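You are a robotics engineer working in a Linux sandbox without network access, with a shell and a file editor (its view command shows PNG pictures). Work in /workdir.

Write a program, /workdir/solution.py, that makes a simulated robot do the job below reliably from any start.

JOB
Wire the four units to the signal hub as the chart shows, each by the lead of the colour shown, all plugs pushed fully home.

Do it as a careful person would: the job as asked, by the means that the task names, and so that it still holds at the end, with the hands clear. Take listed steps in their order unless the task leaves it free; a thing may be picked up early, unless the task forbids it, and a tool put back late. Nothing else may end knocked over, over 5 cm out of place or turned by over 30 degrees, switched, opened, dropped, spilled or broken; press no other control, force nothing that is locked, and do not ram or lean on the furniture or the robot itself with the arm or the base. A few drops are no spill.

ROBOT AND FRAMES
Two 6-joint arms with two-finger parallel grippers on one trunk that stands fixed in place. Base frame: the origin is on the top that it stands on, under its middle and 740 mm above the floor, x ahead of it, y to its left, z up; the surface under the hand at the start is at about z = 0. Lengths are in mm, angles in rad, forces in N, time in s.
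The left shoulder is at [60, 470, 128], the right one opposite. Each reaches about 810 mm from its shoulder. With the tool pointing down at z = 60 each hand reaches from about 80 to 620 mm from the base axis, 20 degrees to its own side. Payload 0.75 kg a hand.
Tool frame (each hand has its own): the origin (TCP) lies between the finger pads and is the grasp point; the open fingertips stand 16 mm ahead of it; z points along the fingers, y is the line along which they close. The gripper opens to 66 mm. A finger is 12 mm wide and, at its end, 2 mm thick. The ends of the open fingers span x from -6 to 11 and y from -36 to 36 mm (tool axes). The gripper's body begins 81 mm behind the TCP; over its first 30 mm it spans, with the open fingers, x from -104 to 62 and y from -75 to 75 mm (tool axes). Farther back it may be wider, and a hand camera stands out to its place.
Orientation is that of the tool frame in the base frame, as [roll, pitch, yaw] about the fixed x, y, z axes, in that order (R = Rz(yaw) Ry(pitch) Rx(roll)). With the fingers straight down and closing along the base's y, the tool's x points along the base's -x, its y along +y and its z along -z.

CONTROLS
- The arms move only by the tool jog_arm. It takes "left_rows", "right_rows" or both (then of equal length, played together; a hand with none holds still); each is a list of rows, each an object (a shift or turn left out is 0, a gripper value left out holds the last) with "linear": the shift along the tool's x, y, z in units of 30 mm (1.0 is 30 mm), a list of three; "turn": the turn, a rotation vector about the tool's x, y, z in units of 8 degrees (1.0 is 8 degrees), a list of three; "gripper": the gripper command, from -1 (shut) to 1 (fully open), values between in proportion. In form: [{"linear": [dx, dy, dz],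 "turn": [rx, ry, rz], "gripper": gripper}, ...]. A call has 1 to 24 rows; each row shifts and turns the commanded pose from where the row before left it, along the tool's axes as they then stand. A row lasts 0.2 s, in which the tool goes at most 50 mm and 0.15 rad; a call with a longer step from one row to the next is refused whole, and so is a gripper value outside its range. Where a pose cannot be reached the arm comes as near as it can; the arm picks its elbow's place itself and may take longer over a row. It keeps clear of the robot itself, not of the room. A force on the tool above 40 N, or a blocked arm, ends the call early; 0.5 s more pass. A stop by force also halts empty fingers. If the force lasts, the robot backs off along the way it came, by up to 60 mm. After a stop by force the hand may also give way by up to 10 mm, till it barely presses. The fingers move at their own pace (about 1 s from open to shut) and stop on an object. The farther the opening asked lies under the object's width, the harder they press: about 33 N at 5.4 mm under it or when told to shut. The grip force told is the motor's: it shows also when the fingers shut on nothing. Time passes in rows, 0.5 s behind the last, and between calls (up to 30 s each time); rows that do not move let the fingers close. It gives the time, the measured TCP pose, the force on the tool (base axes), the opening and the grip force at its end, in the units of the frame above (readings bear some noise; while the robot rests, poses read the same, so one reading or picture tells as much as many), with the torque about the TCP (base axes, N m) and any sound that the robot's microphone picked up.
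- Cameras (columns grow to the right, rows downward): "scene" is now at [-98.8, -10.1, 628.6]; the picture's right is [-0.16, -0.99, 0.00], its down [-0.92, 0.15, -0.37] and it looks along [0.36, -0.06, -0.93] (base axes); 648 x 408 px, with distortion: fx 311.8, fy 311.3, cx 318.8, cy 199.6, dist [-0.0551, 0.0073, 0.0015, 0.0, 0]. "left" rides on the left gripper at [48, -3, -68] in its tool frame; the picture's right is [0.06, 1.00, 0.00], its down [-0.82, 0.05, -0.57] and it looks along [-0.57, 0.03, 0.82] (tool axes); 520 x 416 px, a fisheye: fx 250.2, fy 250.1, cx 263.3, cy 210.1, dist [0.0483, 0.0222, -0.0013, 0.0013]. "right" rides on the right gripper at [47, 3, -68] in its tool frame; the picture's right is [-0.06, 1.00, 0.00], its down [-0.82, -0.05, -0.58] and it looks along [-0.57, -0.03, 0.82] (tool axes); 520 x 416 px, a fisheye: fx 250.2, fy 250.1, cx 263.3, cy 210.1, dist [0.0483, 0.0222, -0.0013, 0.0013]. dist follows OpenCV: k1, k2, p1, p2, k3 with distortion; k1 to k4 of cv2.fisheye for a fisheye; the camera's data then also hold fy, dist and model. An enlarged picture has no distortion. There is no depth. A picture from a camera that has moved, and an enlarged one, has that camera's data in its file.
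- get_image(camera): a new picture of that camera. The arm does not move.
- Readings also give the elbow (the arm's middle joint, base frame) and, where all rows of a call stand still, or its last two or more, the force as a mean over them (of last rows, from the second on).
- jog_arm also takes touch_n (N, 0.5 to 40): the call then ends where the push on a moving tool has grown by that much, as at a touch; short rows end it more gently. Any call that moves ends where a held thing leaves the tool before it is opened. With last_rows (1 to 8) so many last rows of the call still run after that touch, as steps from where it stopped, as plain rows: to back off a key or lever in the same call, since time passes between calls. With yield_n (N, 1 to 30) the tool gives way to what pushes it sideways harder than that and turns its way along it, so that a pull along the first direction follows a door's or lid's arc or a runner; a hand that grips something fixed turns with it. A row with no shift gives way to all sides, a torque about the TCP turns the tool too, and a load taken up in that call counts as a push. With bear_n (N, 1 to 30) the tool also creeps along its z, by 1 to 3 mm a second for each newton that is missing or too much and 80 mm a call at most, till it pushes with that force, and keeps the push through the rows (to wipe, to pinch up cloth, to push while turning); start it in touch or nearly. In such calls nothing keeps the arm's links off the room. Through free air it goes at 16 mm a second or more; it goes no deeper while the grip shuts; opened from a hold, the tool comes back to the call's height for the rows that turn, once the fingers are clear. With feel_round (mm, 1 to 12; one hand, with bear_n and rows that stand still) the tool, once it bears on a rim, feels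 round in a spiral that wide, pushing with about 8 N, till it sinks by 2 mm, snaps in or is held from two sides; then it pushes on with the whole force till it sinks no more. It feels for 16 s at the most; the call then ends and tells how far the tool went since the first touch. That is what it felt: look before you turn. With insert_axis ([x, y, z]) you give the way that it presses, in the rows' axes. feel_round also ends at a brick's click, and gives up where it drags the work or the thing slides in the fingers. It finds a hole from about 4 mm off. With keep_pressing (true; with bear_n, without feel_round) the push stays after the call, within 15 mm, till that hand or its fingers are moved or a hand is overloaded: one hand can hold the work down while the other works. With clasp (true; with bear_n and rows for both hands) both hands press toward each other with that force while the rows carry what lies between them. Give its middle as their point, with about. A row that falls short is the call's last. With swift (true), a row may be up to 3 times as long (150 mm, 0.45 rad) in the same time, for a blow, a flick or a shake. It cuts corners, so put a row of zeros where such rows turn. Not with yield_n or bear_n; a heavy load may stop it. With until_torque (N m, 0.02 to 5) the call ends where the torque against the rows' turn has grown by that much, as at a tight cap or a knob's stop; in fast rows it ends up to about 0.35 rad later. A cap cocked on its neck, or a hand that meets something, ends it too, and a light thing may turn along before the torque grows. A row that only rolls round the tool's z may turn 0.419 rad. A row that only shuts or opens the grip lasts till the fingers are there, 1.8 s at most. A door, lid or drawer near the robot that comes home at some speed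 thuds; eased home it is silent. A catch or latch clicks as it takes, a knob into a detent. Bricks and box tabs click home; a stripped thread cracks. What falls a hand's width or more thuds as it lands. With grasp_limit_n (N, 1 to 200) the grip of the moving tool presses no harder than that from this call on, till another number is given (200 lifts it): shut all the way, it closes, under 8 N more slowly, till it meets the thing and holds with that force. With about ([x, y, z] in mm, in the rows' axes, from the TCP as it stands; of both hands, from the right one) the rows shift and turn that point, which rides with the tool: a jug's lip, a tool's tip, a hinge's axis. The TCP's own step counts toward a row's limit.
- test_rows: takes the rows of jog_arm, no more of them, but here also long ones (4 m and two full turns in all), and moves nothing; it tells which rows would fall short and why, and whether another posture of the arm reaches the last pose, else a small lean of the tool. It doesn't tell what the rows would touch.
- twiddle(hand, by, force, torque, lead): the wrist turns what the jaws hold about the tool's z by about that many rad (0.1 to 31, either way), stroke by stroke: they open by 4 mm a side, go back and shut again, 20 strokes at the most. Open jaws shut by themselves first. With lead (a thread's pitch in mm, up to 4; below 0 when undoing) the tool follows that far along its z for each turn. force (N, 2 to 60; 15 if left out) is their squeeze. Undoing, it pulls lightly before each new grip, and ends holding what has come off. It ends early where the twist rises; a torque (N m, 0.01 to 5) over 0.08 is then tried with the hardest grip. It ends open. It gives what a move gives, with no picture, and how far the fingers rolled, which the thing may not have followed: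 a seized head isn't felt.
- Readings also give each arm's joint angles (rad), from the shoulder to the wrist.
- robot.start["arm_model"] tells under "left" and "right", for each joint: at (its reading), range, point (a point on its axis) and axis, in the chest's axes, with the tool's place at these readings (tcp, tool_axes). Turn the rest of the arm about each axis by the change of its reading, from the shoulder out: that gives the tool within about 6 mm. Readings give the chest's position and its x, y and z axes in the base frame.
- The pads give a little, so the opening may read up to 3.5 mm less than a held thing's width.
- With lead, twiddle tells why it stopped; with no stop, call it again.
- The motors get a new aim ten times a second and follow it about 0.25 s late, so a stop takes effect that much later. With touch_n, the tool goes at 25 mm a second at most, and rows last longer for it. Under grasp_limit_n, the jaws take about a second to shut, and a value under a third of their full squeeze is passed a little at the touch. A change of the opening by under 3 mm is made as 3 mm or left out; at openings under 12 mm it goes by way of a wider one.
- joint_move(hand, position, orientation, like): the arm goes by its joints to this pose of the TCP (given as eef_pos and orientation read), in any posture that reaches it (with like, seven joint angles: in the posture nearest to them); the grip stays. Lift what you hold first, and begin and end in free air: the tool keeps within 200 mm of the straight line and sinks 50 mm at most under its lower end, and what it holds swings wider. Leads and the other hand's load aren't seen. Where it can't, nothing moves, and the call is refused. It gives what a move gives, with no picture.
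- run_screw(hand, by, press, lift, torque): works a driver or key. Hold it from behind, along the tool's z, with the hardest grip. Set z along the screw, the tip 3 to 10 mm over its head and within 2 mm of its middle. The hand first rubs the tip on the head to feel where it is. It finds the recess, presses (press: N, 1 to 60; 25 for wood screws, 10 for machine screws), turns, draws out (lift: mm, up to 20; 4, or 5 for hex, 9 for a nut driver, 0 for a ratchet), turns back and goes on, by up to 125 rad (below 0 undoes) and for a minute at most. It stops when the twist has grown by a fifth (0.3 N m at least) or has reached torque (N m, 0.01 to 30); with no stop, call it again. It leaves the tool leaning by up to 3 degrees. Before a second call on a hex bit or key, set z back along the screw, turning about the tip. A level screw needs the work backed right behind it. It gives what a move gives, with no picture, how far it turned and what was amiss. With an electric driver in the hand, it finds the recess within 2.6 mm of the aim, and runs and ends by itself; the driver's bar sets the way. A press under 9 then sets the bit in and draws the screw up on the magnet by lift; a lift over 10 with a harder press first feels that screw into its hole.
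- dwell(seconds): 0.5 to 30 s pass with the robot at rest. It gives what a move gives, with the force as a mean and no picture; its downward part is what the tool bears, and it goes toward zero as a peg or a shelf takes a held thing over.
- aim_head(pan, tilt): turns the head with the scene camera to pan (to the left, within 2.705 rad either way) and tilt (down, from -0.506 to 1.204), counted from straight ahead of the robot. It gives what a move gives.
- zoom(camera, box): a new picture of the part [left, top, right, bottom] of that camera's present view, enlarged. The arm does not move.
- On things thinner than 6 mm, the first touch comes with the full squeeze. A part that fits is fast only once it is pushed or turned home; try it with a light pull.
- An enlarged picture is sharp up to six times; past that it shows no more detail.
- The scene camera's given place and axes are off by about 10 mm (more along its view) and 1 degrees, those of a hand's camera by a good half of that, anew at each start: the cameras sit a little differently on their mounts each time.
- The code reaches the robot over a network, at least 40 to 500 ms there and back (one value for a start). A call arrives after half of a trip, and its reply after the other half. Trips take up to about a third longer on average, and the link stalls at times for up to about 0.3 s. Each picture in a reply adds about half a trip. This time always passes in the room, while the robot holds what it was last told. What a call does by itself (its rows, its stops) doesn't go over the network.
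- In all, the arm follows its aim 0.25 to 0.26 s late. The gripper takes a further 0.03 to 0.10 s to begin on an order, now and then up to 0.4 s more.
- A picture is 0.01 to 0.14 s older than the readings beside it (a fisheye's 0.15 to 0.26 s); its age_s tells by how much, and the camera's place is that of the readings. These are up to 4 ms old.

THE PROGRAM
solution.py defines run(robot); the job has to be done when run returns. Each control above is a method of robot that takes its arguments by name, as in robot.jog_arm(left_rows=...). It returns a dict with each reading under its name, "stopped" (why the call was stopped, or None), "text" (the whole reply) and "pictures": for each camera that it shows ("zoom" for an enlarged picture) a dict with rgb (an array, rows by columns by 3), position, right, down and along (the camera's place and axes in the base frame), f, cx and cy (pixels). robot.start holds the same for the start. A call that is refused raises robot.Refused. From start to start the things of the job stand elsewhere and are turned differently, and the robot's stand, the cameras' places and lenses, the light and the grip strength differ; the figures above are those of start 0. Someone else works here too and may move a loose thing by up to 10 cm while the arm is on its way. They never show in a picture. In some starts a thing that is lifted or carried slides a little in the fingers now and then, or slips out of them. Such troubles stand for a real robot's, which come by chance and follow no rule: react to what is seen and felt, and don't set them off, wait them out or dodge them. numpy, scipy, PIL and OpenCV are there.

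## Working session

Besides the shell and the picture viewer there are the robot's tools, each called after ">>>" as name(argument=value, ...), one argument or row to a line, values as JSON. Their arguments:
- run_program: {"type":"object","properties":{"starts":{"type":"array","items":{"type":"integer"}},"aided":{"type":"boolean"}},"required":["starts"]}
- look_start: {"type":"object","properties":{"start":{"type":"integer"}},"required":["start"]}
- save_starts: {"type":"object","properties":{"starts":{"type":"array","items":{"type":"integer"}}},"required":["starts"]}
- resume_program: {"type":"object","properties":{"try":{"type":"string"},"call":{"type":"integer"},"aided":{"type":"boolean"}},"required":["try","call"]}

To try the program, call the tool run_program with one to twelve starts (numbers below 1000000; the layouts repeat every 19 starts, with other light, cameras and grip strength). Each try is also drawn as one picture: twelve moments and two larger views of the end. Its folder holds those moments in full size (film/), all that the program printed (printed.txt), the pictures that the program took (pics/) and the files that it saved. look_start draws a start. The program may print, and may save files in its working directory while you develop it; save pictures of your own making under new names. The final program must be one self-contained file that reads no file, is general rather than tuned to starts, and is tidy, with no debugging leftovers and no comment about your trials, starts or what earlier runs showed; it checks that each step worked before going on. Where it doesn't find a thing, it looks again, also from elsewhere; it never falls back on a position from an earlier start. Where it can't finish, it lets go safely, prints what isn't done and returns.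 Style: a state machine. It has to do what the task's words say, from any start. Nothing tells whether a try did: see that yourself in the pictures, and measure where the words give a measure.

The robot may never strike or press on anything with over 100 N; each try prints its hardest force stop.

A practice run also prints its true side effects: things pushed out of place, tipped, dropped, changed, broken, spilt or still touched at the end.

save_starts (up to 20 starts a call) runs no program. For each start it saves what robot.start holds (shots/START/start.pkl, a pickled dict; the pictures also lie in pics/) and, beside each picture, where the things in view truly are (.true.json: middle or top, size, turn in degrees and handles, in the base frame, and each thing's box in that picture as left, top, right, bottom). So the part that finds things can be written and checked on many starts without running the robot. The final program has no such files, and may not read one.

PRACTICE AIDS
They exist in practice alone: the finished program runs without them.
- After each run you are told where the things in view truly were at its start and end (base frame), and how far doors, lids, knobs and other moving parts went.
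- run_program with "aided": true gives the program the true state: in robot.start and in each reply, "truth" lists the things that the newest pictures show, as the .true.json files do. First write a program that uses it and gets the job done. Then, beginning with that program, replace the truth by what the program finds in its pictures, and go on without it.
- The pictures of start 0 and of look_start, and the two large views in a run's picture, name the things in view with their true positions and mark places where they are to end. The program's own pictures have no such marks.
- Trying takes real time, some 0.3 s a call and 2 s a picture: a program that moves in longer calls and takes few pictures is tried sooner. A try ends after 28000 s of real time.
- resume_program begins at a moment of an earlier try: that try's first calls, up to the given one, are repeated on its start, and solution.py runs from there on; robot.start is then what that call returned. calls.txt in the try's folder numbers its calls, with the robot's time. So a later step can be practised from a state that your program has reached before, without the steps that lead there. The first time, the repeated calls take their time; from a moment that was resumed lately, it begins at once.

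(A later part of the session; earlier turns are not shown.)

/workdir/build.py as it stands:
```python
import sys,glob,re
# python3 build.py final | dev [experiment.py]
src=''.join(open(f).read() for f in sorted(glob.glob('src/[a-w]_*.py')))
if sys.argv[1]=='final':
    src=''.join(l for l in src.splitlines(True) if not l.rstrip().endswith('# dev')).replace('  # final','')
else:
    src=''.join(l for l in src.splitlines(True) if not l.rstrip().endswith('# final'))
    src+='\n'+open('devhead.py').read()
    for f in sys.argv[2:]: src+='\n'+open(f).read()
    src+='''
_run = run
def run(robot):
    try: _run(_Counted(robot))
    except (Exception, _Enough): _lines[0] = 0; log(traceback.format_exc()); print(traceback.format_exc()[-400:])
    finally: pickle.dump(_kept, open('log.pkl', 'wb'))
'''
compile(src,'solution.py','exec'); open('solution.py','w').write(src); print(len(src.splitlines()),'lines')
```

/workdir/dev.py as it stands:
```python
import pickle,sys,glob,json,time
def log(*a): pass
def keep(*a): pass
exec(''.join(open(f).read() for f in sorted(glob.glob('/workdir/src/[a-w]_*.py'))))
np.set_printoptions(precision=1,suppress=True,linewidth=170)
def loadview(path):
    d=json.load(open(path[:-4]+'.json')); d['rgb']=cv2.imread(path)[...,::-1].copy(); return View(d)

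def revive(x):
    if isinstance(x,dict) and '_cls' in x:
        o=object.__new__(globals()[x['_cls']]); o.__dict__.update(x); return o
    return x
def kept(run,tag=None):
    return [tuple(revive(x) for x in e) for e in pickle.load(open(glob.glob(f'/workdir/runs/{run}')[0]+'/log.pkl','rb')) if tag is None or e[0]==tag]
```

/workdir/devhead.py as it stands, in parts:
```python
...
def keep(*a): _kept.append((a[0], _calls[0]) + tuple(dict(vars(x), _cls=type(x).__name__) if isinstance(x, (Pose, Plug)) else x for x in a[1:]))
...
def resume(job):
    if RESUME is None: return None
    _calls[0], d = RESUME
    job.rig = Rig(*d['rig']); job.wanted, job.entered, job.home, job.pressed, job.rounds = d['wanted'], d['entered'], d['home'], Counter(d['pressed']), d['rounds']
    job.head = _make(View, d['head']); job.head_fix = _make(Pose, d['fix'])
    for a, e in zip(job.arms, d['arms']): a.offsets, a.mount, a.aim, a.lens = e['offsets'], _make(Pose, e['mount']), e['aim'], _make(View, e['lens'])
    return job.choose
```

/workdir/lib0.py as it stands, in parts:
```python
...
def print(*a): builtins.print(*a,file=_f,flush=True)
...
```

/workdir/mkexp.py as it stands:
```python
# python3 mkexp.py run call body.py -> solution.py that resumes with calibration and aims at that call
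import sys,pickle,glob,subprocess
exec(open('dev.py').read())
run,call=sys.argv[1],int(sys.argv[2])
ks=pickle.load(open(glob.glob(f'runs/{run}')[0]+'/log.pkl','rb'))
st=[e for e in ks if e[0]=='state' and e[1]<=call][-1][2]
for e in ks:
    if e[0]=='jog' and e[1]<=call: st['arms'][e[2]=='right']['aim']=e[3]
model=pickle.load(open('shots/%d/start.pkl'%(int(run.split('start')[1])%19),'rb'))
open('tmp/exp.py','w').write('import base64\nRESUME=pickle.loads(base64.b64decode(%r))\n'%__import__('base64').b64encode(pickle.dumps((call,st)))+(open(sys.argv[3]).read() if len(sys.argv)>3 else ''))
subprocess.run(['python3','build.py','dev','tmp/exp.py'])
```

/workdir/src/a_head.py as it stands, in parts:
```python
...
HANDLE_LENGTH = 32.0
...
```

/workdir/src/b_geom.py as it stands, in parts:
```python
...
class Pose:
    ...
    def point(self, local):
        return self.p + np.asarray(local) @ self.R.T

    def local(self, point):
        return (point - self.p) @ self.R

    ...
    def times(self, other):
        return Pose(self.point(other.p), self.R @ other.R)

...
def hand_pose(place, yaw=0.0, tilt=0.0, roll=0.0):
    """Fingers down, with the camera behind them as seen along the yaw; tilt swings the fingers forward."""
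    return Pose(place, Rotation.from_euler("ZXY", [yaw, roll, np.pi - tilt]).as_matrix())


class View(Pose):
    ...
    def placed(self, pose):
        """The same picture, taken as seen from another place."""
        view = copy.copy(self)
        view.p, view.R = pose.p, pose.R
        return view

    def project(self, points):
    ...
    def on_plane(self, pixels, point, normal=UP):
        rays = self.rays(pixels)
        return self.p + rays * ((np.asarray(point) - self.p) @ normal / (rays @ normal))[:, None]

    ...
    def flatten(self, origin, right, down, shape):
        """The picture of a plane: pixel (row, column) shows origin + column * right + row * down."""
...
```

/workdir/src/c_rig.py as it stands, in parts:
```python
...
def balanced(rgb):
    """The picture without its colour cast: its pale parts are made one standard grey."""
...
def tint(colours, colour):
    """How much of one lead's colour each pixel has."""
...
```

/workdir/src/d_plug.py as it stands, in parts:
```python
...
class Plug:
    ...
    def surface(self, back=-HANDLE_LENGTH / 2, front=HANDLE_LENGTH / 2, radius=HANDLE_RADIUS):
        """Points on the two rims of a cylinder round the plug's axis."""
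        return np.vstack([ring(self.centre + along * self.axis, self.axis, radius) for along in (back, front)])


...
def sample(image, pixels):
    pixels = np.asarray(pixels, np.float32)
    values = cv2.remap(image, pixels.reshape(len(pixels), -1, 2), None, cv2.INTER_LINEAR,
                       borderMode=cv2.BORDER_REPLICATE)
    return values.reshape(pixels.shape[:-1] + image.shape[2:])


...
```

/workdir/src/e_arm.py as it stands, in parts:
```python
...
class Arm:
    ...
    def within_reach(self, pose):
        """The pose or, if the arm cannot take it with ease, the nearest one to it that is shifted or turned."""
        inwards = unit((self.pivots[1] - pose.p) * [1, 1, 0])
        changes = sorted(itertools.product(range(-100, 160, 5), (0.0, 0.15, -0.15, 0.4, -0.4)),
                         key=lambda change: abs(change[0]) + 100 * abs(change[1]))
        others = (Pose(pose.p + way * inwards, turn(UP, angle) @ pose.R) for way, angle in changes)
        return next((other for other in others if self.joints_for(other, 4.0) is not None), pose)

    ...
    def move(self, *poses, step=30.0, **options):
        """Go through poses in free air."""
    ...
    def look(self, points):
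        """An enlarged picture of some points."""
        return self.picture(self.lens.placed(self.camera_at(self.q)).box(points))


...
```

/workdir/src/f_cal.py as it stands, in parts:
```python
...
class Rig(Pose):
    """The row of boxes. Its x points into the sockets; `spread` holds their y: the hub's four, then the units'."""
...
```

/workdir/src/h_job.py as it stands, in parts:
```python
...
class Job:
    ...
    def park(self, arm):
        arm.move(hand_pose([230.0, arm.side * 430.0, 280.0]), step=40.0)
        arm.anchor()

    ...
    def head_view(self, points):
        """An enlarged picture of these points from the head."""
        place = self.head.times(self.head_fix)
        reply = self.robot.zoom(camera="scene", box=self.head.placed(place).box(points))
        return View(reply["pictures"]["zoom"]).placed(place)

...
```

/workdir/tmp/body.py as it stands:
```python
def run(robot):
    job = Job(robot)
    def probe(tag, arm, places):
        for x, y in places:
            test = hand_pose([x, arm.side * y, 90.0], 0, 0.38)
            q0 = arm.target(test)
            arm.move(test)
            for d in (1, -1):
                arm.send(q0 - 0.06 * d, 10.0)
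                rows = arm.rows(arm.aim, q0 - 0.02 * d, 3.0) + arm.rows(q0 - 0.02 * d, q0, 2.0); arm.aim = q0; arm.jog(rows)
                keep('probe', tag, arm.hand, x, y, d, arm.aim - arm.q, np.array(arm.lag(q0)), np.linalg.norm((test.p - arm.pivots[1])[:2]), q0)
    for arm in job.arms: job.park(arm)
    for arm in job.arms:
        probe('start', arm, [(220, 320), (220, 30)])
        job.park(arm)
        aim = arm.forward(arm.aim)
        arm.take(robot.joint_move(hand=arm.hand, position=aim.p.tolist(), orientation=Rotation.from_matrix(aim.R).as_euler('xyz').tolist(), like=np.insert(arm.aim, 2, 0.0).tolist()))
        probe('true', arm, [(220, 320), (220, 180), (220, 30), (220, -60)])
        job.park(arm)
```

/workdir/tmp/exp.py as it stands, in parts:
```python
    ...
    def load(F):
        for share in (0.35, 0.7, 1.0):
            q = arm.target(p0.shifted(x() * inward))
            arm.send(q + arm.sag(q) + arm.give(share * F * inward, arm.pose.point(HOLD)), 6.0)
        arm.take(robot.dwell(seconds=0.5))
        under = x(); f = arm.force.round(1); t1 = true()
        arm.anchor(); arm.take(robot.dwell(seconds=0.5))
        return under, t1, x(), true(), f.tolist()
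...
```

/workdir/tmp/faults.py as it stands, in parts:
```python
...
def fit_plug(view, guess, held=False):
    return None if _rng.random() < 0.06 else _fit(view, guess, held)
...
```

```bash
cd /workdir; cat src/b_geom.py; sed -n 1,60p src/g_plan.py
```

```text
# ---------------------------------------------------------------- geometry

def unit(v):
    return np.asarray(v, float) / np.linalg.norm(v)


def turn(axis, angle):
    """Rotation matrix about a unit axis."""
    x, y, z = axis
    k = np.array([[0.0, -z, y], [z, 0.0, -x], [-y, x, 0.0]])
    return np.eye(3) + np.sin(angle) * k + (1.0 - np.cos(angle)) * k @ k


def rotvec(matrix):
    return Rotation.from_matrix(matrix).as_rotvec()


def from_rotvec(vector):
    return Rotation.from_rotvec(vector).as_matrix()


def direction(yaw, pitch=0.0):
    return np.array([np.cos(yaw) * np.cos(pitch), np.sin(yaw) * np.cos(pitch), np.sin(pitch)])


def yaw_of(v):
    return float(np.arctan2(v[1], v[0]))


def wrap(angle):
    return (angle + np.pi) % (2 * np.pi) - np.pi


def frame(first, second):
    """Axes (columns) whose x lies along the first vector and whose y lies towards the second."""
    third = unit(np.cross(first, second))
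    return np.c_[unit(first), np.cross(third, unit(first)), third]


class Pose:
    """A place with axes."""

    def __init__(self, p=(0.0, 0.0, 0.0), R=np.eye(3)):
        self.p, self.R = np.array(p, float), R

    def point(self, local):
        return self.p + np.asarray(local) @ self.R.T

    def local(self, point):
        return (point - self.p) @ self.R

    def shifted(self, shift):
        return Pose(self.p + shift, self.R)

    def times(self, other):
        return Pose(self.point(other.p), self.R @ other.R)

    def inverse(self):
        return Pose(-self.p @ self.R, self.R.T)


def nudge(six):
    """The small move given by a shift and a rotation vector."""
    return Pose(six[:3], from_rotvec(six[3:]))


def hand_pose(place, yaw=0.0, tilt=0.0, roll=0.0):
    """Fingers down, with the camera behind them as seen along the yaw; tilt swings the fingers forward."""
    return Pose(place, Rotation.from_euler("ZXY", [yaw, roll, np.pi - tilt]).as_matrix())


class View(Pose):
    """A picture with its lens and its place."""

    def __init__(self, picture):
        axes = np.c_[picture["right"], picture["down"], picture["along"]]
        super().__init__(picture["position"], Rotation.from_matrix(axes).as_matrix())
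        self.rgb = picture["rgb"]
        self.size = np.array(self.rgb.shape[1::-1])
        self.focal = np.array([picture["f"], picture.get("fy", picture["f"])])
        self.centre = np.array([picture["cx"], picture["cy"]])
        self.fisheye = picture.get("model") == "fisheye"
        self.dist = np.array(picture.get("dist", np.zeros(5)), float)

    def placed(self, pose):
        """The same picture, taken as seen from another place."""
        view = copy.copy(self)
        view.p, view.R = pose.p, pose.R
        return view

    def project(self, points):
        local = self.local(np.reshape(points, (-1, 3)))
        k = self.dist
        if self.fisheye:
            r = np.hypot(local[:, 0], local[:, 1]) + 1e-9
            t = np.arctan2(r, local[:, 2])
            flat = local[:, :2] * (t * np.polyval([*k[::-1], 1.0], t * t) / r)[:, None]
        else:
            flat = local[:, :2] / np.maximum(local[:, 2:], 1e-3)
            if k.any():
                x, y = flat.T
                r2 = x * x + y * y
                radial = 1 + r2 * (k[0] + r2 * (k[1] + r2 * k[4]))
                flat = np.c_[x * radial + 2 * k[2] * x * y + k[3] * (r2 + 2 * x * x),
                             y * radial + 2 * k[3] * x * y + k[2] * (r2 + 2 * y * y)]
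        return flat * self.focal + self.centre

    def rays(self, pixels):
        pixels = np.asarray(pixels, float).reshape(-1, 1, 2)
        lens = np.array([[self.focal[0], 0, self.centre[0]], [0, self.focal[1], self.centre[1]], [0, 0, 1]])
        undistort = cv2.fisheye.undistortPoints if self.fisheye else cv2.undistortPoints
        rays = np.c_[undistort(pixels, lens, self.dist).reshape(-1, 2), np.ones(len(pixels))]
        return rays / np.linalg.norm(rays, axis=1)[:, None] @ self.R.T

    def on_plane(self, pixels, point, normal=UP):
        rays = self.rays(pixels)
        return self.p + rays * ((np.asarray(point) - self.p) @ normal / (rays @ normal))[:, None]

    def scale(self, point):
        """Pixels to the millimetre at a point."""
        return self.focal[0] / max(self.local(point)[2], 1.0)

    def shows(self, pixels, margin=0.0):
        return np.all((pixels >= margin) & (pixels <= self.size - 1 - margin), axis=-1)

    def box(self, points):
        """The part of the picture that holds the points, for an enlargement."""
        pixels = self.project(points)
        low = np.clip(np.floor(pixels.min(0)), 0, self.size - 24)
        high = np.clip(np.ceil(pixels.max(0)), low + 24, self.size)
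        return [int(v) for v in (*low, *high)]

    def flatten(self, origin, right, down, shape):
        """The picture of a plane: pixel (row, column) shows origin + column * right + row * down."""
        rows, columns = np.mgrid[:shape[0], :shape[1]]
        points = origin + columns[..., None] * right + rows[..., None] * down
        pixels = self.project(points).reshape(*shape, 2).astype(np.float32)
        image = cv2.remap(self.rgb, pixels, None, cv2.INTER_LINEAR, borderMode=cv2.BORDER_REPLICATE)
        return image, self.shows(pixels)



# ---------------------------------------------------------------- planning

TILT = 22.0
REACH_SPARE = 22.0
LONGEST_LEVER = 490.0  # farther to the side of its shoulder, an arm is too soft to push a plug home
CABLE_SPAN = 400.0  # how far apart the plugs of a lead may be taken
CABLE_HOLD = 55.0  # a cable is handled as if a plug lay this far ahead of the fingers


def above_table(pose, opening):
    """The pose, raised if need be till the fingertips clear the table."""
    corners = list(itertools.product((-6.0, 6.0), (-opening / 2, opening / 2), [16.0]))
    return pose.shifted(max(0.5 - pose.point(corners)[:, 2].min(), 0.0) * UP)


@dataclass(frozen=True)
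class Grasp:
    """How the hand meets a plug: angles in degrees, and how far ahead of the handle's middle the fingers close."""
    tilt: float = TILT
    roll: float = 0.0
    skew: float = 0.0
    ahead: float = 0.0

    @property
    def opening(self):
        return (32.0 if self.ahead == -CABLE_HOLD else 25.0) + 0.3 * abs(self.skew)

    @property
    def awkwardness(self):
        leaning = abs(self.tilt - TILT) / 12 + abs(self.roll) / 14 + abs(self.skew) / 18
        return leaning + max(self.ahead, 0) / 8 + min(abs(self.ahead), 12) / 12

    def pose(self, plug):
        lean = hand_pose(np.zeros(3), *np.radians([self.skew, self.tilt, self.roll]))
        axes = frame(plug.axis, np.cross(UP, plug.axis)) @ lean.R
        return above_table(Pose(plug.centre + self.ahead * plug.axis - axes @ HOLD, axes), self.opening)

    def held(self, colour):
        """Where the plug should lie in the tool's frame once the fingers have shut on it."""
        axis = direction(np.pi, np.radians(self.tilt))
        return Plug(colour, HOLD - self.ahead * axis, axis)


GRASPS = [Grasp(*way) for way in itertools.product((TILT, 32.0, 12.0), (0.0, 13.0, -13.0),
                                                   (0.0, 15.0, -15.0, 30.0, -30.0), (0.0, -7.0, 5.0, -12.0, 11.0))]
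CABLE_GRASPS = [Grasp(tilt, roll, 0.0, -CABLE_HOLD) for tilt in (10.0, -8.0, 24.0) for roll in (0.0, 8.0, -8.0)]


@dataclass
class Task:
    """A plug to take to a socket or, where that cannot be done at once, to a free spot."""
    arm: Arm
    plug: Plug
    grasp: Grasp = Grasp()
    socket: int = None
    spot: Plug = None
    held: Plug = None  # how the plug lies in the tool's frame while it is off the table
    lifted: Pose = None  # where the hand was once it had lifted the plug
```

```bash
cd /workdir; sed -n 60,270p src/g_plan.py; grep -n "class Rig" -A32 src/c_rig.py
```

```text
    lifted: Pose = None  # where the hand was once it had lifted the plug
    measured: bool = False
    jammed: bool = False  # the plug would not go home and was pulled out again
    setbacks: int = 0

    @property
    def by_cable(self):
        return self.grasp in CABLE_GRASPS


def pose_putting(held, tip, axis):
    """The pose of the tool at which a held plug has its tip at a place and points along an axis."""
    axes = frame(axis, np.cross(UP, axis)) @ frame(held.axis, [0.0, 1.0, 0.0]).T
    return Pose(tip - axes @ held.tip, axes)


def gripper_points(opening):
    """Points on the fingers, the rail, the camera with its bracket, and the wrist, in the tool's frame."""
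    points = []
    for z in np.linspace(16, -69, 9):
        x, y = np.interp(-z, [-16, 59], [6, 28]), opening / 2 + np.interp(-z, [-16, 34, 69], [2, 24, 27])
        points += itertools.product((-x, 0, x), (-y, y), [z])
    points += itertools.product((-35, 0, 30), np.linspace(-76, 76, 9), (-69, -106))
    points += itertools.product([62], (-16, 16), (-59, -85))
    points += itertools.product((-65, -110), (-28, 0, 28), (-88, -138))
    points += itertools.product((-40, 0, 40), (-40, 0, 40), (-150, -200, -240))
    return np.array(points, float)


class Planner:
    """Picks the next plug, the hand and grasp for it, and where it goes."""

    def __init__(self, arms, rig, table, plugs, seated, misses):
        self.arms, self.rig, self.table, self.plugs, self.misses = arms, rig, table, plugs, misses
        self.seated = list(seated.values())
        self.seats = {plug.colour: plug.centre for plug in self.seated}
        boxes = [([0, -102, 0], [75, 102, 66])]
        for y in rig.spread[4:]:
            boxes += [([0, y - 42, 0], [70, y + 42, 66]), ([10, y - 38, 0], [70, y + 38, 135])]
        boxes += [([-55, rig.spread[socket] - 9, 0], [0, rig.spread[socket] + 9, 43]) for socket in seated]
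        pole = rig.local(np.zeros(3))
        boxes += [(pole - [50, 50, 0], pole + [48, 50, 45]), (pole - [120, 30, 0], pole + [30, 30, 700])]
        for arm in arms:
            foot = rig.local(arm.pivots[0] * [1, 1, 0])
            boxes.append((foot - [95, 95, 0], foot + [95, 95, 190]))
        self.low, self.high = np.array(boxes, float).transpose(1, 0, 2)

    def clearance(self, pose, opening):
        points = self.rig.local(pose.point(gripper_points(opening)))[:, None]
        return np.linalg.norm(np.maximum(np.maximum(self.low - points, points - self.high), 0), axis=2).min()

    def fits(self, arm, plug, grasp, spare=5.0):
        pose = grasp.pose(plug)
        return self.clearance(pose, grasp.opening) > 6.0 and all(
            arm.joints_for(pose.shifted(height * UP), spare) is not None for height in (0.0, 70.0))

    def reaches(self, arm, socket):
        """Whether an arm can push a plug home in a socket."""
        seated = Plug("", self.rig.sockets[socket] - HANDLE_LENGTH / 2 * self.rig.inward, self.rig.inward)
        firm = arm is self.taker(socket) or abs(seated.centre[1] - arm.pivots[0, 1]) < LONGEST_LEVER
        return firm and arm.joints_for(Grasp().pose(seated), REACH_SPARE) is not None

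    def loops_lead(self, arm, plug, socket):
        """Whether an arm's wrist would turn a plug to a socket the way round that puts a loop in its lead."""
        def swing_about(pivot):
            before, after = yaw_of(plug.centre - pivot), yaw_of(self.rig.sockets[socket] - pivot)
            return wrap(before - yaw_of(plug.axis)) + wrap(after - before) + wrap(self.rig.yaw - after)

        seat = self.seats.get(plug.colour)
        return seat is not None and abs(swing_about(seat) - swing_about(arm.pivots[1])) > np.pi

    def room_behind(self, task, pose, most):
        """How far, up to `most`, the hand can draw a plug back along the table and then lift it."""
        for way in np.linspace(most, 0.0, 7):
            back = pose.shifted(-way * task.plug.axis)
            if self.clearance(back, 15.0) > 6.0 and task.arm.joints_for(back.shifted(70 * UP), 4.0) is not None:
                return way
        return 0.0

    def cable_ahead(self, plug):
        """Whether a cable lies over the front of a plug, or close to it."""
        things = self.table.coloured.copy()
        handle = self.table.pixels(plug.surface(-18.0, 19.0, HANDLE_RADIUS + 2)).round().astype(np.int32)
        cv2.fillConvexPoly(things, cv2.convexHull(handle), 0.0)
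        things = np.maximum(things, self.table.coloured - self.table.masks[plug.colour])
        yaw = np.array([yaw_of(plug.axis)])
        return self.table.share(things, [plug.centre], yaw, np.arange(4, 56), np.arange(-5, 6)).item() > 0.03

    def crowding(self, image, plug, grasp, aside):
        """The share of the ground at some distances beside the fingers' middle that things take up."""
        yaw = np.array([yaw_of(plug.axis) + np.radians(grasp.skew)])
        middle = plug.centre + (grasp.ahead - 1.0) * plug.axis
        return self.table.share(image, [middle], yaw, np.linspace(-9, 9, 10), np.r_[aside, -aside]).item()

    def missed(self, arm, plug, grasp):
        """How much the earlier misses at about the same place count against a grasp."""
        place = grasp.pose(plug).p
        return sum(1.0 + (miss.arm is arm and miss.grasp == grasp) for miss in self.misses
                   if miss.plug.colour == plug.colour and np.linalg.norm(miss.grasp.pose(miss.plug).p - place) < 15)

    def best_grasp(self, arm, plug, grasps):
        """The cost of the best of some grasps with an arm, how much is in its way, and that grasp; or None."""
        if np.linalg.norm((plug.centre - arm.pivots[1])[:2]) > 760:
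            return None
        things = self.table.clutter(self.plugs, plug if grasps is GRASPS else None)
        cables = self.table.coloured - self.table.masks[plug.colour]
        options = []
        for grasp in grasps:
            in_way = (10 * self.crowding(things, plug, grasp, np.linspace(10, grasp.opening / 2 + 6, 5))
                      + 20 * self.crowding(cables, plug, grasp, np.array([1.0, 3.0, 5.0, 7.0])))
            options.append((grasp.awkwardness + in_way + self.missed(arm, plug, grasp), in_way, grasp))
        options.sort(key=lambda option: option[0])
        return next((option for option in options if self.fits(arm, plug, option[2])), None)

    def free_spot(self, task, taker):
        """A clear place where the task's arm can lay its plug and another arm can take it; or None.

        A plug that jammed goes far back, to a new place each time, which draws its cable away from the rig.
        """
        things = self.table.clutter([other for other in self.plugs if other is not task.plug], task.plug)
        things -= 0.6 * self.table.masks[task.plug.colour] * things
        tried = [miss.spot.centre for miss in self.misses if miss.jammed and miss.spot is not None]
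        options = []
        for back, y, yaw in itertools.product(range(90, 330, 15), range(-210, 211, 15), range(-80, 81, 20)):
            spot = Plug(task.plug.colour, self.rig.point([-back, y, HANDLE_RADIUS]), direction(np.radians(yaw)))
            wrist = spot.centre[1] - 70 * spot.axis[1]
            span = np.linalg.norm(spot.centre - self.seats.get(spot.colour, spot.centre))
            handy = abs(wrist) < 85 or (taker is task.arm and wrist * taker.side > 0)
            if span < CABLE_SPAN and spot.centre[0] > 110 and handy:
                centres, yaws = [spot.centre], np.array([yaw_of(spot.axis)])
                under = self.table.share(things, centres, yaws, np.arange(-30, 48, 3), np.arange(-21, 22, 3)).item()
                around = self.table.share(things, centres, yaws, np.arange(-60, 70, 4), np.arange(-48, 49, 4)).item()
                swing = abs(wrap(yaws[0] - yaw_of(task.plug.axis)))
                again = sum(np.linalg.norm(spot.centre - place) < 50 for place in tried)
                place = 3 * again - (back + span) / 40 if task.jammed else abs(back - 140) / 200
                options.append((40 * under + 20 * around + 0.7 * swing + place, spot))
        options.sort(key=lambda option: option[0])
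        laying = Grasp(task.grasp.tilt, ahead=task.grasp.ahead)
        return next((spot for _, spot in options if self.clearance(laying.pose(spot), 25.0) > 25.0
                     and self.fits(task.arm, spot, laying, 25.0) and self.fits(taker, spot, Grasp(), 25.0)), None)

    def taker(self, socket):
        """The arm that is nearer to a socket."""
        return max(self.arms, key=lambda arm: arm.side * self.rig.sockets[socket][1])

    def first_task(self, options, socket):
        """Of (cost, task) pairs the cheapest task that has a socket or gets a spot; or None."""
        for _, task in sorted(options, key=lambda option: option[0]):
            if task.socket is None:
                task.spot = self.free_spot(task, self.taker(socket))
            if task.socket is not None or task.spot is not None:
                return task
        return None

    def by_handle(self, colour, socket, most_in_way):
        """The task that brings a plug of a colour to a socket, or nearer to it; or None."""
        options = []
        for plug, arm in itertools.product(self.plugs, self.arms):
            option = self.best_grasp(arm, plug, GRASPS) if plug.colour == colour else None
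            if option is not None and option[1] < most_in_way:
                direct = self.reaches(arm, socket) and option[2].ahead < 8.0
                cost = option[0] - self.rig.local(plug.centre)[0] / 80
                cost += 1.5 * self.loops_lead(arm, plug, socket) if direct else 3.0
                log("  option", plug.colour, plug.centre[:2], arm.hand, option, direct, cost)  # dev
                options.append((cost, Task(arm, plug, option[2], socket if direct else None)))
        return self.first_task(options, socket)

    def by_cable(self, colour, socket):
        """The task that draws a buried or cornered plug into the open by its cable; or None."""
        seat = self.seats.get(colour, self.rig.point([200.0, 0.0, 0.0]))
        ends = [plug.centre for plug in self.plugs if plug.colour == colour] or [self.table.far_end(colour, seat)]
        options = []
        for end in (end for end in ends if end is not None):
            for (way, place, towards), arm in itertools.product(self.table.cable_holds(colour, end), self.arms):
                plug = Plug(colour, place + CABLE_HOLD * towards + UP, towards)
                option = self.best_grasp(arm, plug, CABLE_GRASPS)
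                if option is not None:
                    near_seat = np.linalg.norm(place - seat) < 150
                    options.append((option[0] + 2 * option[1] + way / 40 + 4 * near_seat, Task(arm, plug, option[2])))
        return self.first_task(options, socket)

    def off_socket(self, strip, socket):
        """The task that draws a cable away that hangs across a socket; or None."""
        mouth, inward = self.rig.sockets[socket], self.rig.inward
        options = []
        for colour, mask in strip.masks.items():
            if strip.share(mask, [mouth], np.array([self.rig.yaw]), np.arange(-18, 15), np.arange(-12, 13)) < 0.03:
                continue
            for (way, place, along), arm in itertools.product(self.table.cable_holds(colour, mouth), self.arms):
                towards = along * np.sign(along @ inward)
                plug = Plug(colour, place + CABLE_HOLD * towards + UP, towards)
                option = self.best_grasp(arm, plug, CABLE_GRASPS)
                if option is not None and all(np.linalg.norm(place - seat.centre) > 90 for seat in self.seated):
                    task = Task(arm, plug, option[2], spot=plug.carried(Pose(-80 * inward)))
                    options.append((option[0] + 2 * option[1] + way / 40 - 2 * towards @ inward, task))
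        return min(options, key=lambda option: option[0])[1] if options else None

    def lead_order(self, open_sockets):
        """The colours still to be wired: a begun lead first, then those that lie near the rig."""
        waiting = [colour for colour, sockets in open_sockets.items() if sockets]

        def rank(colour):
            places = [self.rig.local(plug.centre) for plug in self.plugs if plug.colour == colour]
            crossing = any(place[1] * self.rig.spread[open_sockets[colour][0]] < 0 for place in places)
            return len(open_sockets[colour]), min((-place[0] for place in places), default=500) + 50 * crossing

        return sorted(waiting, key=rank)
```

```bash
cd /workdir; cat > tmp/gap.py <<'E'
def run(robot):
    job = Job(robot); resume(job)
    rig = job.rig
    plugs = {s: Plug(job.wanted[s], rig.sockets[s] - HANDLE_LENGTH / 2 * rig.inward, rig.inward) for s in job.wanted}
    def gap(view, guess):
        plug = fit_plug(view, guess)
        if plug is None: return None
        front = plug.centre
        return round(float((guess.centre - view.on_plane(view.project(front), guess.centre)[0]) @ rig.inward), 2)
    out = {}
    for s in sorted(plugs, key=lambda s: -rig.spread[s]):
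        v = job.head_view(plugs[s].surface(-40, 30, 20)); keep('gaphead', v, plugs[s], s)
        out[s] = gap(v, plugs[s])
    print('head', out)
    for arm in job.arms:
        for rep, (x, y, z) in enumerate([(25.0, 110.0, 180.0), (10.0, 150.0, 150.0)]):
            pose = arm.within_reach(hand_pose(rig.point([x, arm.side * y, z]), rig.yaw))
            arm.move(pose)
            out = {}
            for s in sorted(plugs, key=lambda s: -rig.spread[s]):
                if s < 4 or rig.spread[s] * arm.side > 0:
                    v = arm.look(plugs[s].surface(-35, 30, 16)); keep('gaphand', v, plugs[s], s, arm.hand, rep)
                    out[s] = gap(v, plugs[s])
            print(arm.hand, rig.local(v.p).round(), out)
        job.park(arm)
E
python3 mkexp.py 047_start88 854 tmp/gap.py
```

```text
1937 lines
```

>>> resume_program(
  try="047_start88",
  call=854,
)

```text
start 88: the program ran to its end; ended at 1212 s after 64 calls; force stops 0; side effects: none; picture: runs/052_start88/film.png
truly, at the start (base frame, mm): yellow jack lead middle [205.0, -271.0, 3.0]; yellow jack plug middle [142.0, -123.0, 8.0], turned 26.0 degrees; yellow jack plug middle [185.0, -112.0, 8.0], turned 21.0 degrees; red jack lead middle [153.0, 233.0, 3.0]; red jack plug middle [103.0, 80.0, 8.0], turned 166.0 degrees; red jack plug middle [147.0, 72.0, 8.0], turned -6.0 degrees; blue jack lead middle [296.0, -347.0, 3.0]; blue jack plug middle [263.0, -194.0, 8.0], turned -170.0 degrees; blue jack plug middle [306.0, -185.0, 8.0], turned -179.0 degrees; green jack lead middle [312.0, 246.0, 3.0]; green jack plug middle [249.0, 103.0, 8.0], turned 151.0 degrees; green jack plug middle [290.0, 85.0, 8.0], turned -22.0 degrees; wiring chart middle [561.0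, -58.0, 133.0], turned -90.0 degrees
truly, at the end (base frame, mm): yellow jack lead middle [214.0, 140.0, 17.0]; yellow jack plug middle [348.0, 305.0, 34.0], turned -89.0 degrees; yellow jack plug middle [348.0, -7.0, 34.0], turned 95.0 degrees; red jack lead middle [205.0, 29.0, 15.0]; red jack plug middle [348.0, -99.0, 34.0], turned -107.0 degrees; red jack plug middle [348.0, 175.0, 34.0], turned 91.0 degrees; blue jack lead middle [216.0, -100.0, 18.0]; blue jack plug middle [348.0, -235.0, 34.0], turned 85.0 degrees; blue jack plug middle [347.0, 39.0, 34.0], turned 88.0 degrees; green jack lead middle [252.0, -157.0, 26.0]; green jack plug middle [348.0, -365.0, 34.0], turned -90.0 degrees; green jack plug middle [348.0, -53.0, 34.0], turned -91.0 degrees; output hub middle [250.0, 575.0, 25.0], turned -90.0 degrees; large bearing middle [165.0, 620.0, 5.0], turned 180.0 degrees; three-armed cover middle [371.0, 630.0, 9.0], turned -90.0 degrees; lobed disc middle [250.0, 676.0, 9.0], turned -73.0 degrees
head {4: -0.56, 5: -0.54, 0: 0.14, 1: -0.74, 2: -0.65, 3: -0.54, 6: -0.61, 7: -0.71}
left [-18. 111. 258.] {4: -1.31, 5: -1.43, 0: -1.01, 1: -1.96, 2: -1.63, 3: -1.92}
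left [-34. 147. 218.] {4: -1.59, 5: -1.63, 0: -0.97, 1: -1.65, 2: -1.26, 3: -1.1}
right [ -16. -111.  250.] {0: -1.63, 1: -1.96, 2: -1.88, 3: -1.63, 6: -1.23, 7: -0.84}
right [ -30. -148.  214.] {0: -1.29, 1: -1.82, 2: -1.5, 3: -1.39, 6: -1.26, 7: -1.1}
```

```bash
cd /workdir; python3 mkexp.py 047_start92 1016 tmp/gap.py
```

```text
1937 lines
```

>>> resume_program(
  try="047_start92",
  call=1016,
)

```text
start 92: the program ran to its end; ended at 1556 s after 64 calls; force stops 0; side effects: none; picture: runs/053_start92/film.png
truly, at the start (base frame, mm): yellow jack lead middle [137.0, -175.0, 3.0]; yellow jack plug middle [107.0, -14.0, 8.0], turned 30.0 degrees; yellow jack plug middle [151.0, -19.0, 8.0], turned 10.0 degrees; red jack lead middle [224.0, 314.0, 3.0]; red jack plug middle [128.0, 185.0, 8.0], turned 147.0 degrees; red jack plug middle [166.0, 164.0, 8.0], turned -25.0 degrees; blue jack lead middle [212.0, -277.0, 3.0]; blue jack plug middle [224.0, -121.0, 8.0], turned 164.0 degrees; blue jack plug middle [266.0, -123.0, 8.0], turned -5.0 degrees; green jack lead middle [303.0, 202.0, 3.0]; green jack plug middle [256.0, 47.0, 8.0], turned 159.0 degrees; green jack plug middle [300.0, 41.0, 8.0], turned -6.0 degrees; wiring chart middle [560.0, 0.0, 133.0], turned -89.0 degrees
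truly, at the end (base frame, mm): yellow jack lead middle [306.0, 192.0, 43.0]; yellow jack plug middle [348.0, 355.0, 34.0], turned 88.0 degrees; yellow jack plug middle [348.0, 43.0, 34.0], turned 88.0 degrees; red jack lead middle [233.0, 99.0, 15.0]; red jack plug middle [348.0, -49.0, 34.0], turned 91.0 degrees; red jack plug middle [348.0, 225.0, 34.0], turned 122.0 degrees; blue jack lead middle [220.0, -50.0, 18.0]; blue jack plug middle [347.0, 89.0, 34.0], turned -90.0 degrees; blue jack plug middle [348.0, -185.0, 34.0], turned 86.0 degrees; green jack lead middle [313.0, -129.0, 33.0]; green jack plug middle [348.0, -3.0, 34.0], turned -90.0 degrees; green jack plug middle [348.0, -315.0, 34.0], turned 91.0 degrees; output hub middle [250.0, 625.0, 25.0], turned -90.0 degrees; large bearing middle [165.0, 670.0, 5.0], turned 180.0 degrees; three-armed cover middle [371.0, 680.0, 9.0], turned -90.0 degrees; lobed disc middle [250.0, 726.0, 9.0], turned -73.0 degrees
head {4: -0.62, 5: -0.56, 0: 0.19, 1: -0.84, 2: -0.63, 3: -0.55, 6: -0.5, 7: -0.5}
left [-22. 113. 259.] {4: -1.28, 5: -1.24, 0: -0.39, 1: -1.06, 2: -1.34, 3: -0.86}
left [-35. 152. 222.] {4: -0.95, 5: -1.16, 0: -0.34, 1: -1.19, 2: -1.16, 3: -1.36}
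right [ -21. -112.  259.] {0: -1.7, 1: -2.01, 2: -2.17, 3: -1.7, 6: -1.12, 7: -0.49}
right [ -34. -151.  223.] {0: -0.57, 1: -1.51, 2: -1.35, 3: -1.21, 6: -0.5, 7: -0.03}
```

```bash
cd /workdir; cat > tmp/g2.py <<'E'
exec(open('/workdir/dev.py').read())
run=sys.argv[1]
sts=kept(run,'state')
import os,re
fs=sorted(glob.glob(f'/workdir/runs/{run}/pics/*zoom.json'),key=lambda f:int(os.path.basename(f).split('_')[0]))
st=sts[-1][2]; rig=Rig(*st['rig'])
def mk(c,d):
    o=object.__new__(c); o.__dict__.update(d); return o
place=mk(View,st['head']).times(mk(Pose,st['fix']))
tiles=[]
for f in fs:
    d=json.load(open(f))
    if np.linalg.norm(np.array(d['position'])-st['head']['p'])<2 : tiles.append(f)
tiles=tiles[-2*len(sts):]
order=sorted(range(8),key=lambda s:-rig.spread[s])
print(order)
for k,e in enumerate(sts):
    vs=[loadview(f[:-5]+'.png').placed(place) for f in tiles[2*k:2*k+2]]
    row=[]
    for s in order:
        if s not in e[2]['entered']: row.append('   .  '); continue
        g=Plug(st['wanted'][s],rig.sockets[s]-16*rig.inward,rig.inward)
        v=vs[int(g.centre[1]>0)]
        p=fit_plug(v,g)
        row.append('  None' if p is None else '%6.2f'%((g.centre-v.on_plane(v.project(p.centre),g.centre)[0])@rig.inward))
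    print(e[1],''.join(row))
E
python3 tmp/g2.py 047_start88; python3 tmp/g2.py 047_start92
```

```text
[4, 5, 0, 1, 2, 3, 6, 7]
89    .     .     .     .     .     .     .     .  
188    .   -2.56   .     .     .     .     .     .  
214    .   -2.00   .     .     .     .     .     .  
277    .   -2.12   .     .     .    None   .     .  
335    .   -2.15   .     .     .   -2.48  None   .  
361    .   -2.22   .     .     .   -2.45  None   .  
462    .   -2.08  None   .     .   -2.64  None   .  
487    .   -2.58  None   .     .   -2.43  None   .  
554    .   -2.16  None   .     .   -2.66  None  None
577    .   -2.43  None   .     .   -2.37  None  None
634    .   -2.33  None   .    None -2.47  None  None
685    .   -2.32  None   .    None -2.14  None -2.13
710    .   -2.28  None   .    None  None  None  None
775   None -2.43  None   .    None -2.37  None  None
846   None -1.76  None  None  None -2.58  None  None
[4, 5, 0, 1, 2, 3, 6, 7]
89    .     .     .     .     .     .     .     .  
187    .   -1.59   .     .     .     .     .     .  
213    .    None   .     .     .     .     .     .  
271    .   -2.04   .     .     .    None   .     .  
331    .   -2.58   .     .     .   -2.24  None   .  
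359    .    None   .     .     .    None -1.43   .  
468    .    None  None   .     .   -1.90  None   .  
498    .   -2.08  None   .     .   -1.83  None   .  
558    .   -2.19  None   .     .   -2.20 -1.87 -1.59
627    .   -1.65  None   .    None  None -1.43 -1.27
696   None -1.51  None   .    None  None  None  None
770   None  None  None   .    None  None  None -1.53
782   None -1.66  None   .    None  None  None  None
794   None -1.86  None   .    None  None  None  None
824   None -1.66  None   .    None -1.64  None  None
838  -2.22 -1.77  None   .    None  None  None  None
869   None  None  None   .    None  None  None  None
881   None -1.89  None   .    None  None -1.43  None
909   None -1.13  None   .    None -2.04 -1.07  None
934   None -2.18  None   .    None  None  None  None
1008  -1.61  None  None  None  None  None  None  None
```

```bash
cd /workdir; python3 - <<'E'
s=open('tmp/g2.py').read()
a=s.index("        p=fit_plug(v,g)"); b=s.index("    print(e[1]")
s=s[:a]+'''        al=np.arange(5,40,0.25)
        pts=np.array([[g.centre+t*rig.inward+y*rig.R[:,1] for y in (-3,-1.5,0,1.5,3)] for t in al])
        pr=sample(np.maximum(tint(balanced(v.rgb),g.colour),0),v.project(pts)).reshape(len(al),5).mean(1)
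        row.append('%6.2f'%(5+0.25*np.clip(pr/pr[10:40].mean(),0,1)[:100].sum()))
'''+s[b:]
open('tmp/g3.py','w').write(s)
E
python3 tmp/g3.py 047_start88; python3 tmp/g3.py 047_start92
```

```text
[4, 5, 0, 1, 2, 3, 6, 7]
89    .     .     .     .     .     .     .     .  
188    .   29.75   .     .     .     .     .     .  
214    .   29.81   .     .     .     .     .     .  
277    .   29.82   .     .     .   29.78   .     .  
335    .   29.82   .     .     .   29.77 28.94   .  
361    .   29.74   .     .     .   29.77 29.08   .  
462    .   29.75 30.00   .     .   29.75 28.89   .  
487    .   29.85 30.00   .     .   29.76 28.88   .  
554    .   29.90 30.00   .     .   29.81 29.12 28.86
577    .   29.79 29.96   .     .   29.78 29.16 28.86
634    .   29.86 30.00   .   29.83 29.75 29.12 28.83
685    .   29.79 29.92   .   29.82 29.65 29.18 28.64
710    .   29.88 29.99   .   29.94 29.77 29.09 28.77
775  29.07 29.81 29.96   .   29.93 29.69 29.20 28.81
846  28.98 29.80 30.00 29.96 29.87 29.88 29.23 28.84
[4, 5, 0, 1, 2, 3, 6, 7]
89    .     .     .     .     .     .     .     .  
187    .   29.76   .     .     .     .     .     .  
213    .   29.65   .     .     .     .     .     .  
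271    .   29.48   .     .     .   29.99   .     .  
331    .   29.63   .     .     .   29.94 29.51   .  
359    .   29.54   .     .     .   29.88 29.29   .  
468    .   29.57 29.75   .     .   29.98 29.43   .  
498    .   29.53 29.63   .     .   29.88 29.60   .  
558    .   29.52 29.91   .     .   29.80 29.61 28.95
627    .   29.46 29.96   .   29.98 29.87 29.53 28.66
696  29.35 29.71 29.62   .   29.95 29.75 29.64 29.11
770  29.37 29.80 29.83   .   29.86 13.19 29.35 28.89
782  29.36 29.65 29.74   .   29.97 13.13 29.43 28.85
794  29.40 29.59 29.98   .   29.75 13.17 29.34 29.08
824  29.32 29.52 29.88   .   29.93 13.08 29.10 28.76
838  29.40 29.54 29.72   .   29.50 13.11 29.48 28.94
869  29.38 29.43 29.80   .   29.97 13.02 29.49 28.98
881  29.43 29.57 29.63   .   29.74 12.96 29.37 28.75
909  29.23 29.55 29.72   .   29.76 12.97 29.46 29.12
934  29.34 28.60 29.83   .   29.71 12.98 29.43 28.82
1008  29.19 29.70 29.95 29.95 29.96 12.87 29.31 28.79
```

```bash
cd /workdir; python3 - <<'E'
s=open('tmp/g2.py').read()
a=s.index("        p=fit_plug(v,g)"); b=s.index("    print(e[1]")
s=s[:a]+'''        if s==0:
            im,_=v.flatten(g.centre+30*rig.inward+20*rig.R[:,1],-rig.R[:,1]/4,-rig.inward/4,(280,160)); ims.append(im)
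            t=np.maximum(tint(balanced(im),g.colour),0)[:,60:100].mean(1); t=np.clip(t/np.median(t[70:150]),0,1)
            row.append('front %.2f'%(30-(70-t[:70].sum())/4))
'''+s[b:]+'''
cv2.imwrite('tmp/m.png',np.hstack(ims[:8])[...,::-1])
'''
s=s.replace("print(order)","ims=[]")
s=s.replace("row.append('   .  '); ","")
open('tmp/g3.py','w').write(s)
E
python3 tmp/g3.py 047_start92;python3 tmp/g3.py 047_start88
```

```text
89 
187 
213 
271 
331 
359 
468 front 29.47
498 front 29.42
558 front 29.71
627 front 29.74
696 front 29.28
770 front 29.66
782 front 29.51
794 front 29.84
824 front 29.72
838 front 29.68
869 front 29.76
881 front 29.45
909 front 29.65
934 front 29.79
1008 front 29.98
89 
188 
214 
277 
335 
361 
462 front 30.00
487 front 29.75
554 front 29.94
577 front 29.66
634 front 29.87
685 front 29.75
710 front 29.97
775 front 29.77
846 front 29.91
```

View /workdir/tmp/m.png

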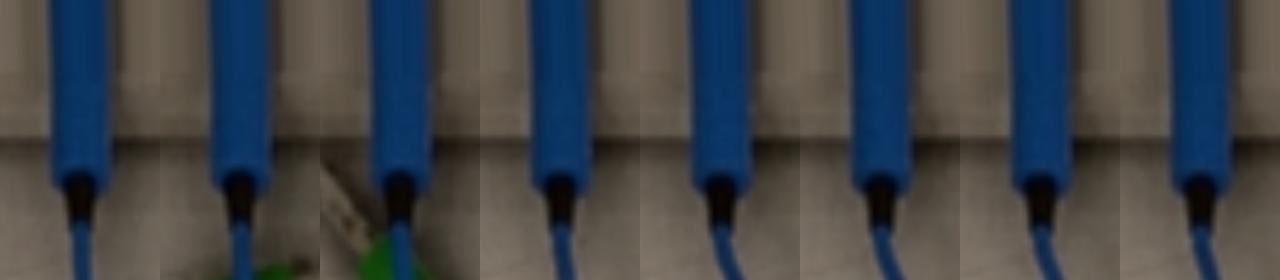

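```bash
cd /workdir; sed -i "s|row.append('front %.2f'%(30-(70-t\[:70\].sum())/4))|t=np.maximum(tint(balanced(im),g.colour),0)[:,72:88].mean(1); t=np.clip(t/np.median(t[110:150]),0,1); row.append('rear %.2f'%(t[150:200].sum()/4))|" tmp/g3.py; python3 tmp/g3.py 047_start92 | grep rear | tr '\n' ' ';echo; python3 tmp/g3.py 047_start88| grep rear | tr '\n' ' '
```

```text
468 rear 5.16 498 rear 5.08 558 rear 5.17 627 rear 5.22 696 rear 5.42 770 rear 5.95 782 rear 5.84 794 rear 5.75 824 rear 5.04 838 rear 5.06 869 rear 6.08 881 rear 6.25 909 rear 6.43 934 rear 5.41 1008 rear 2.74 
462 rear 5.58 487 rear 5.52 554 rear 5.66 577 rear 6.22 634 rear 6.32 685 rear 6.34 710 rear 6.29 775 rear 6.30 846 rear 6.41 
```

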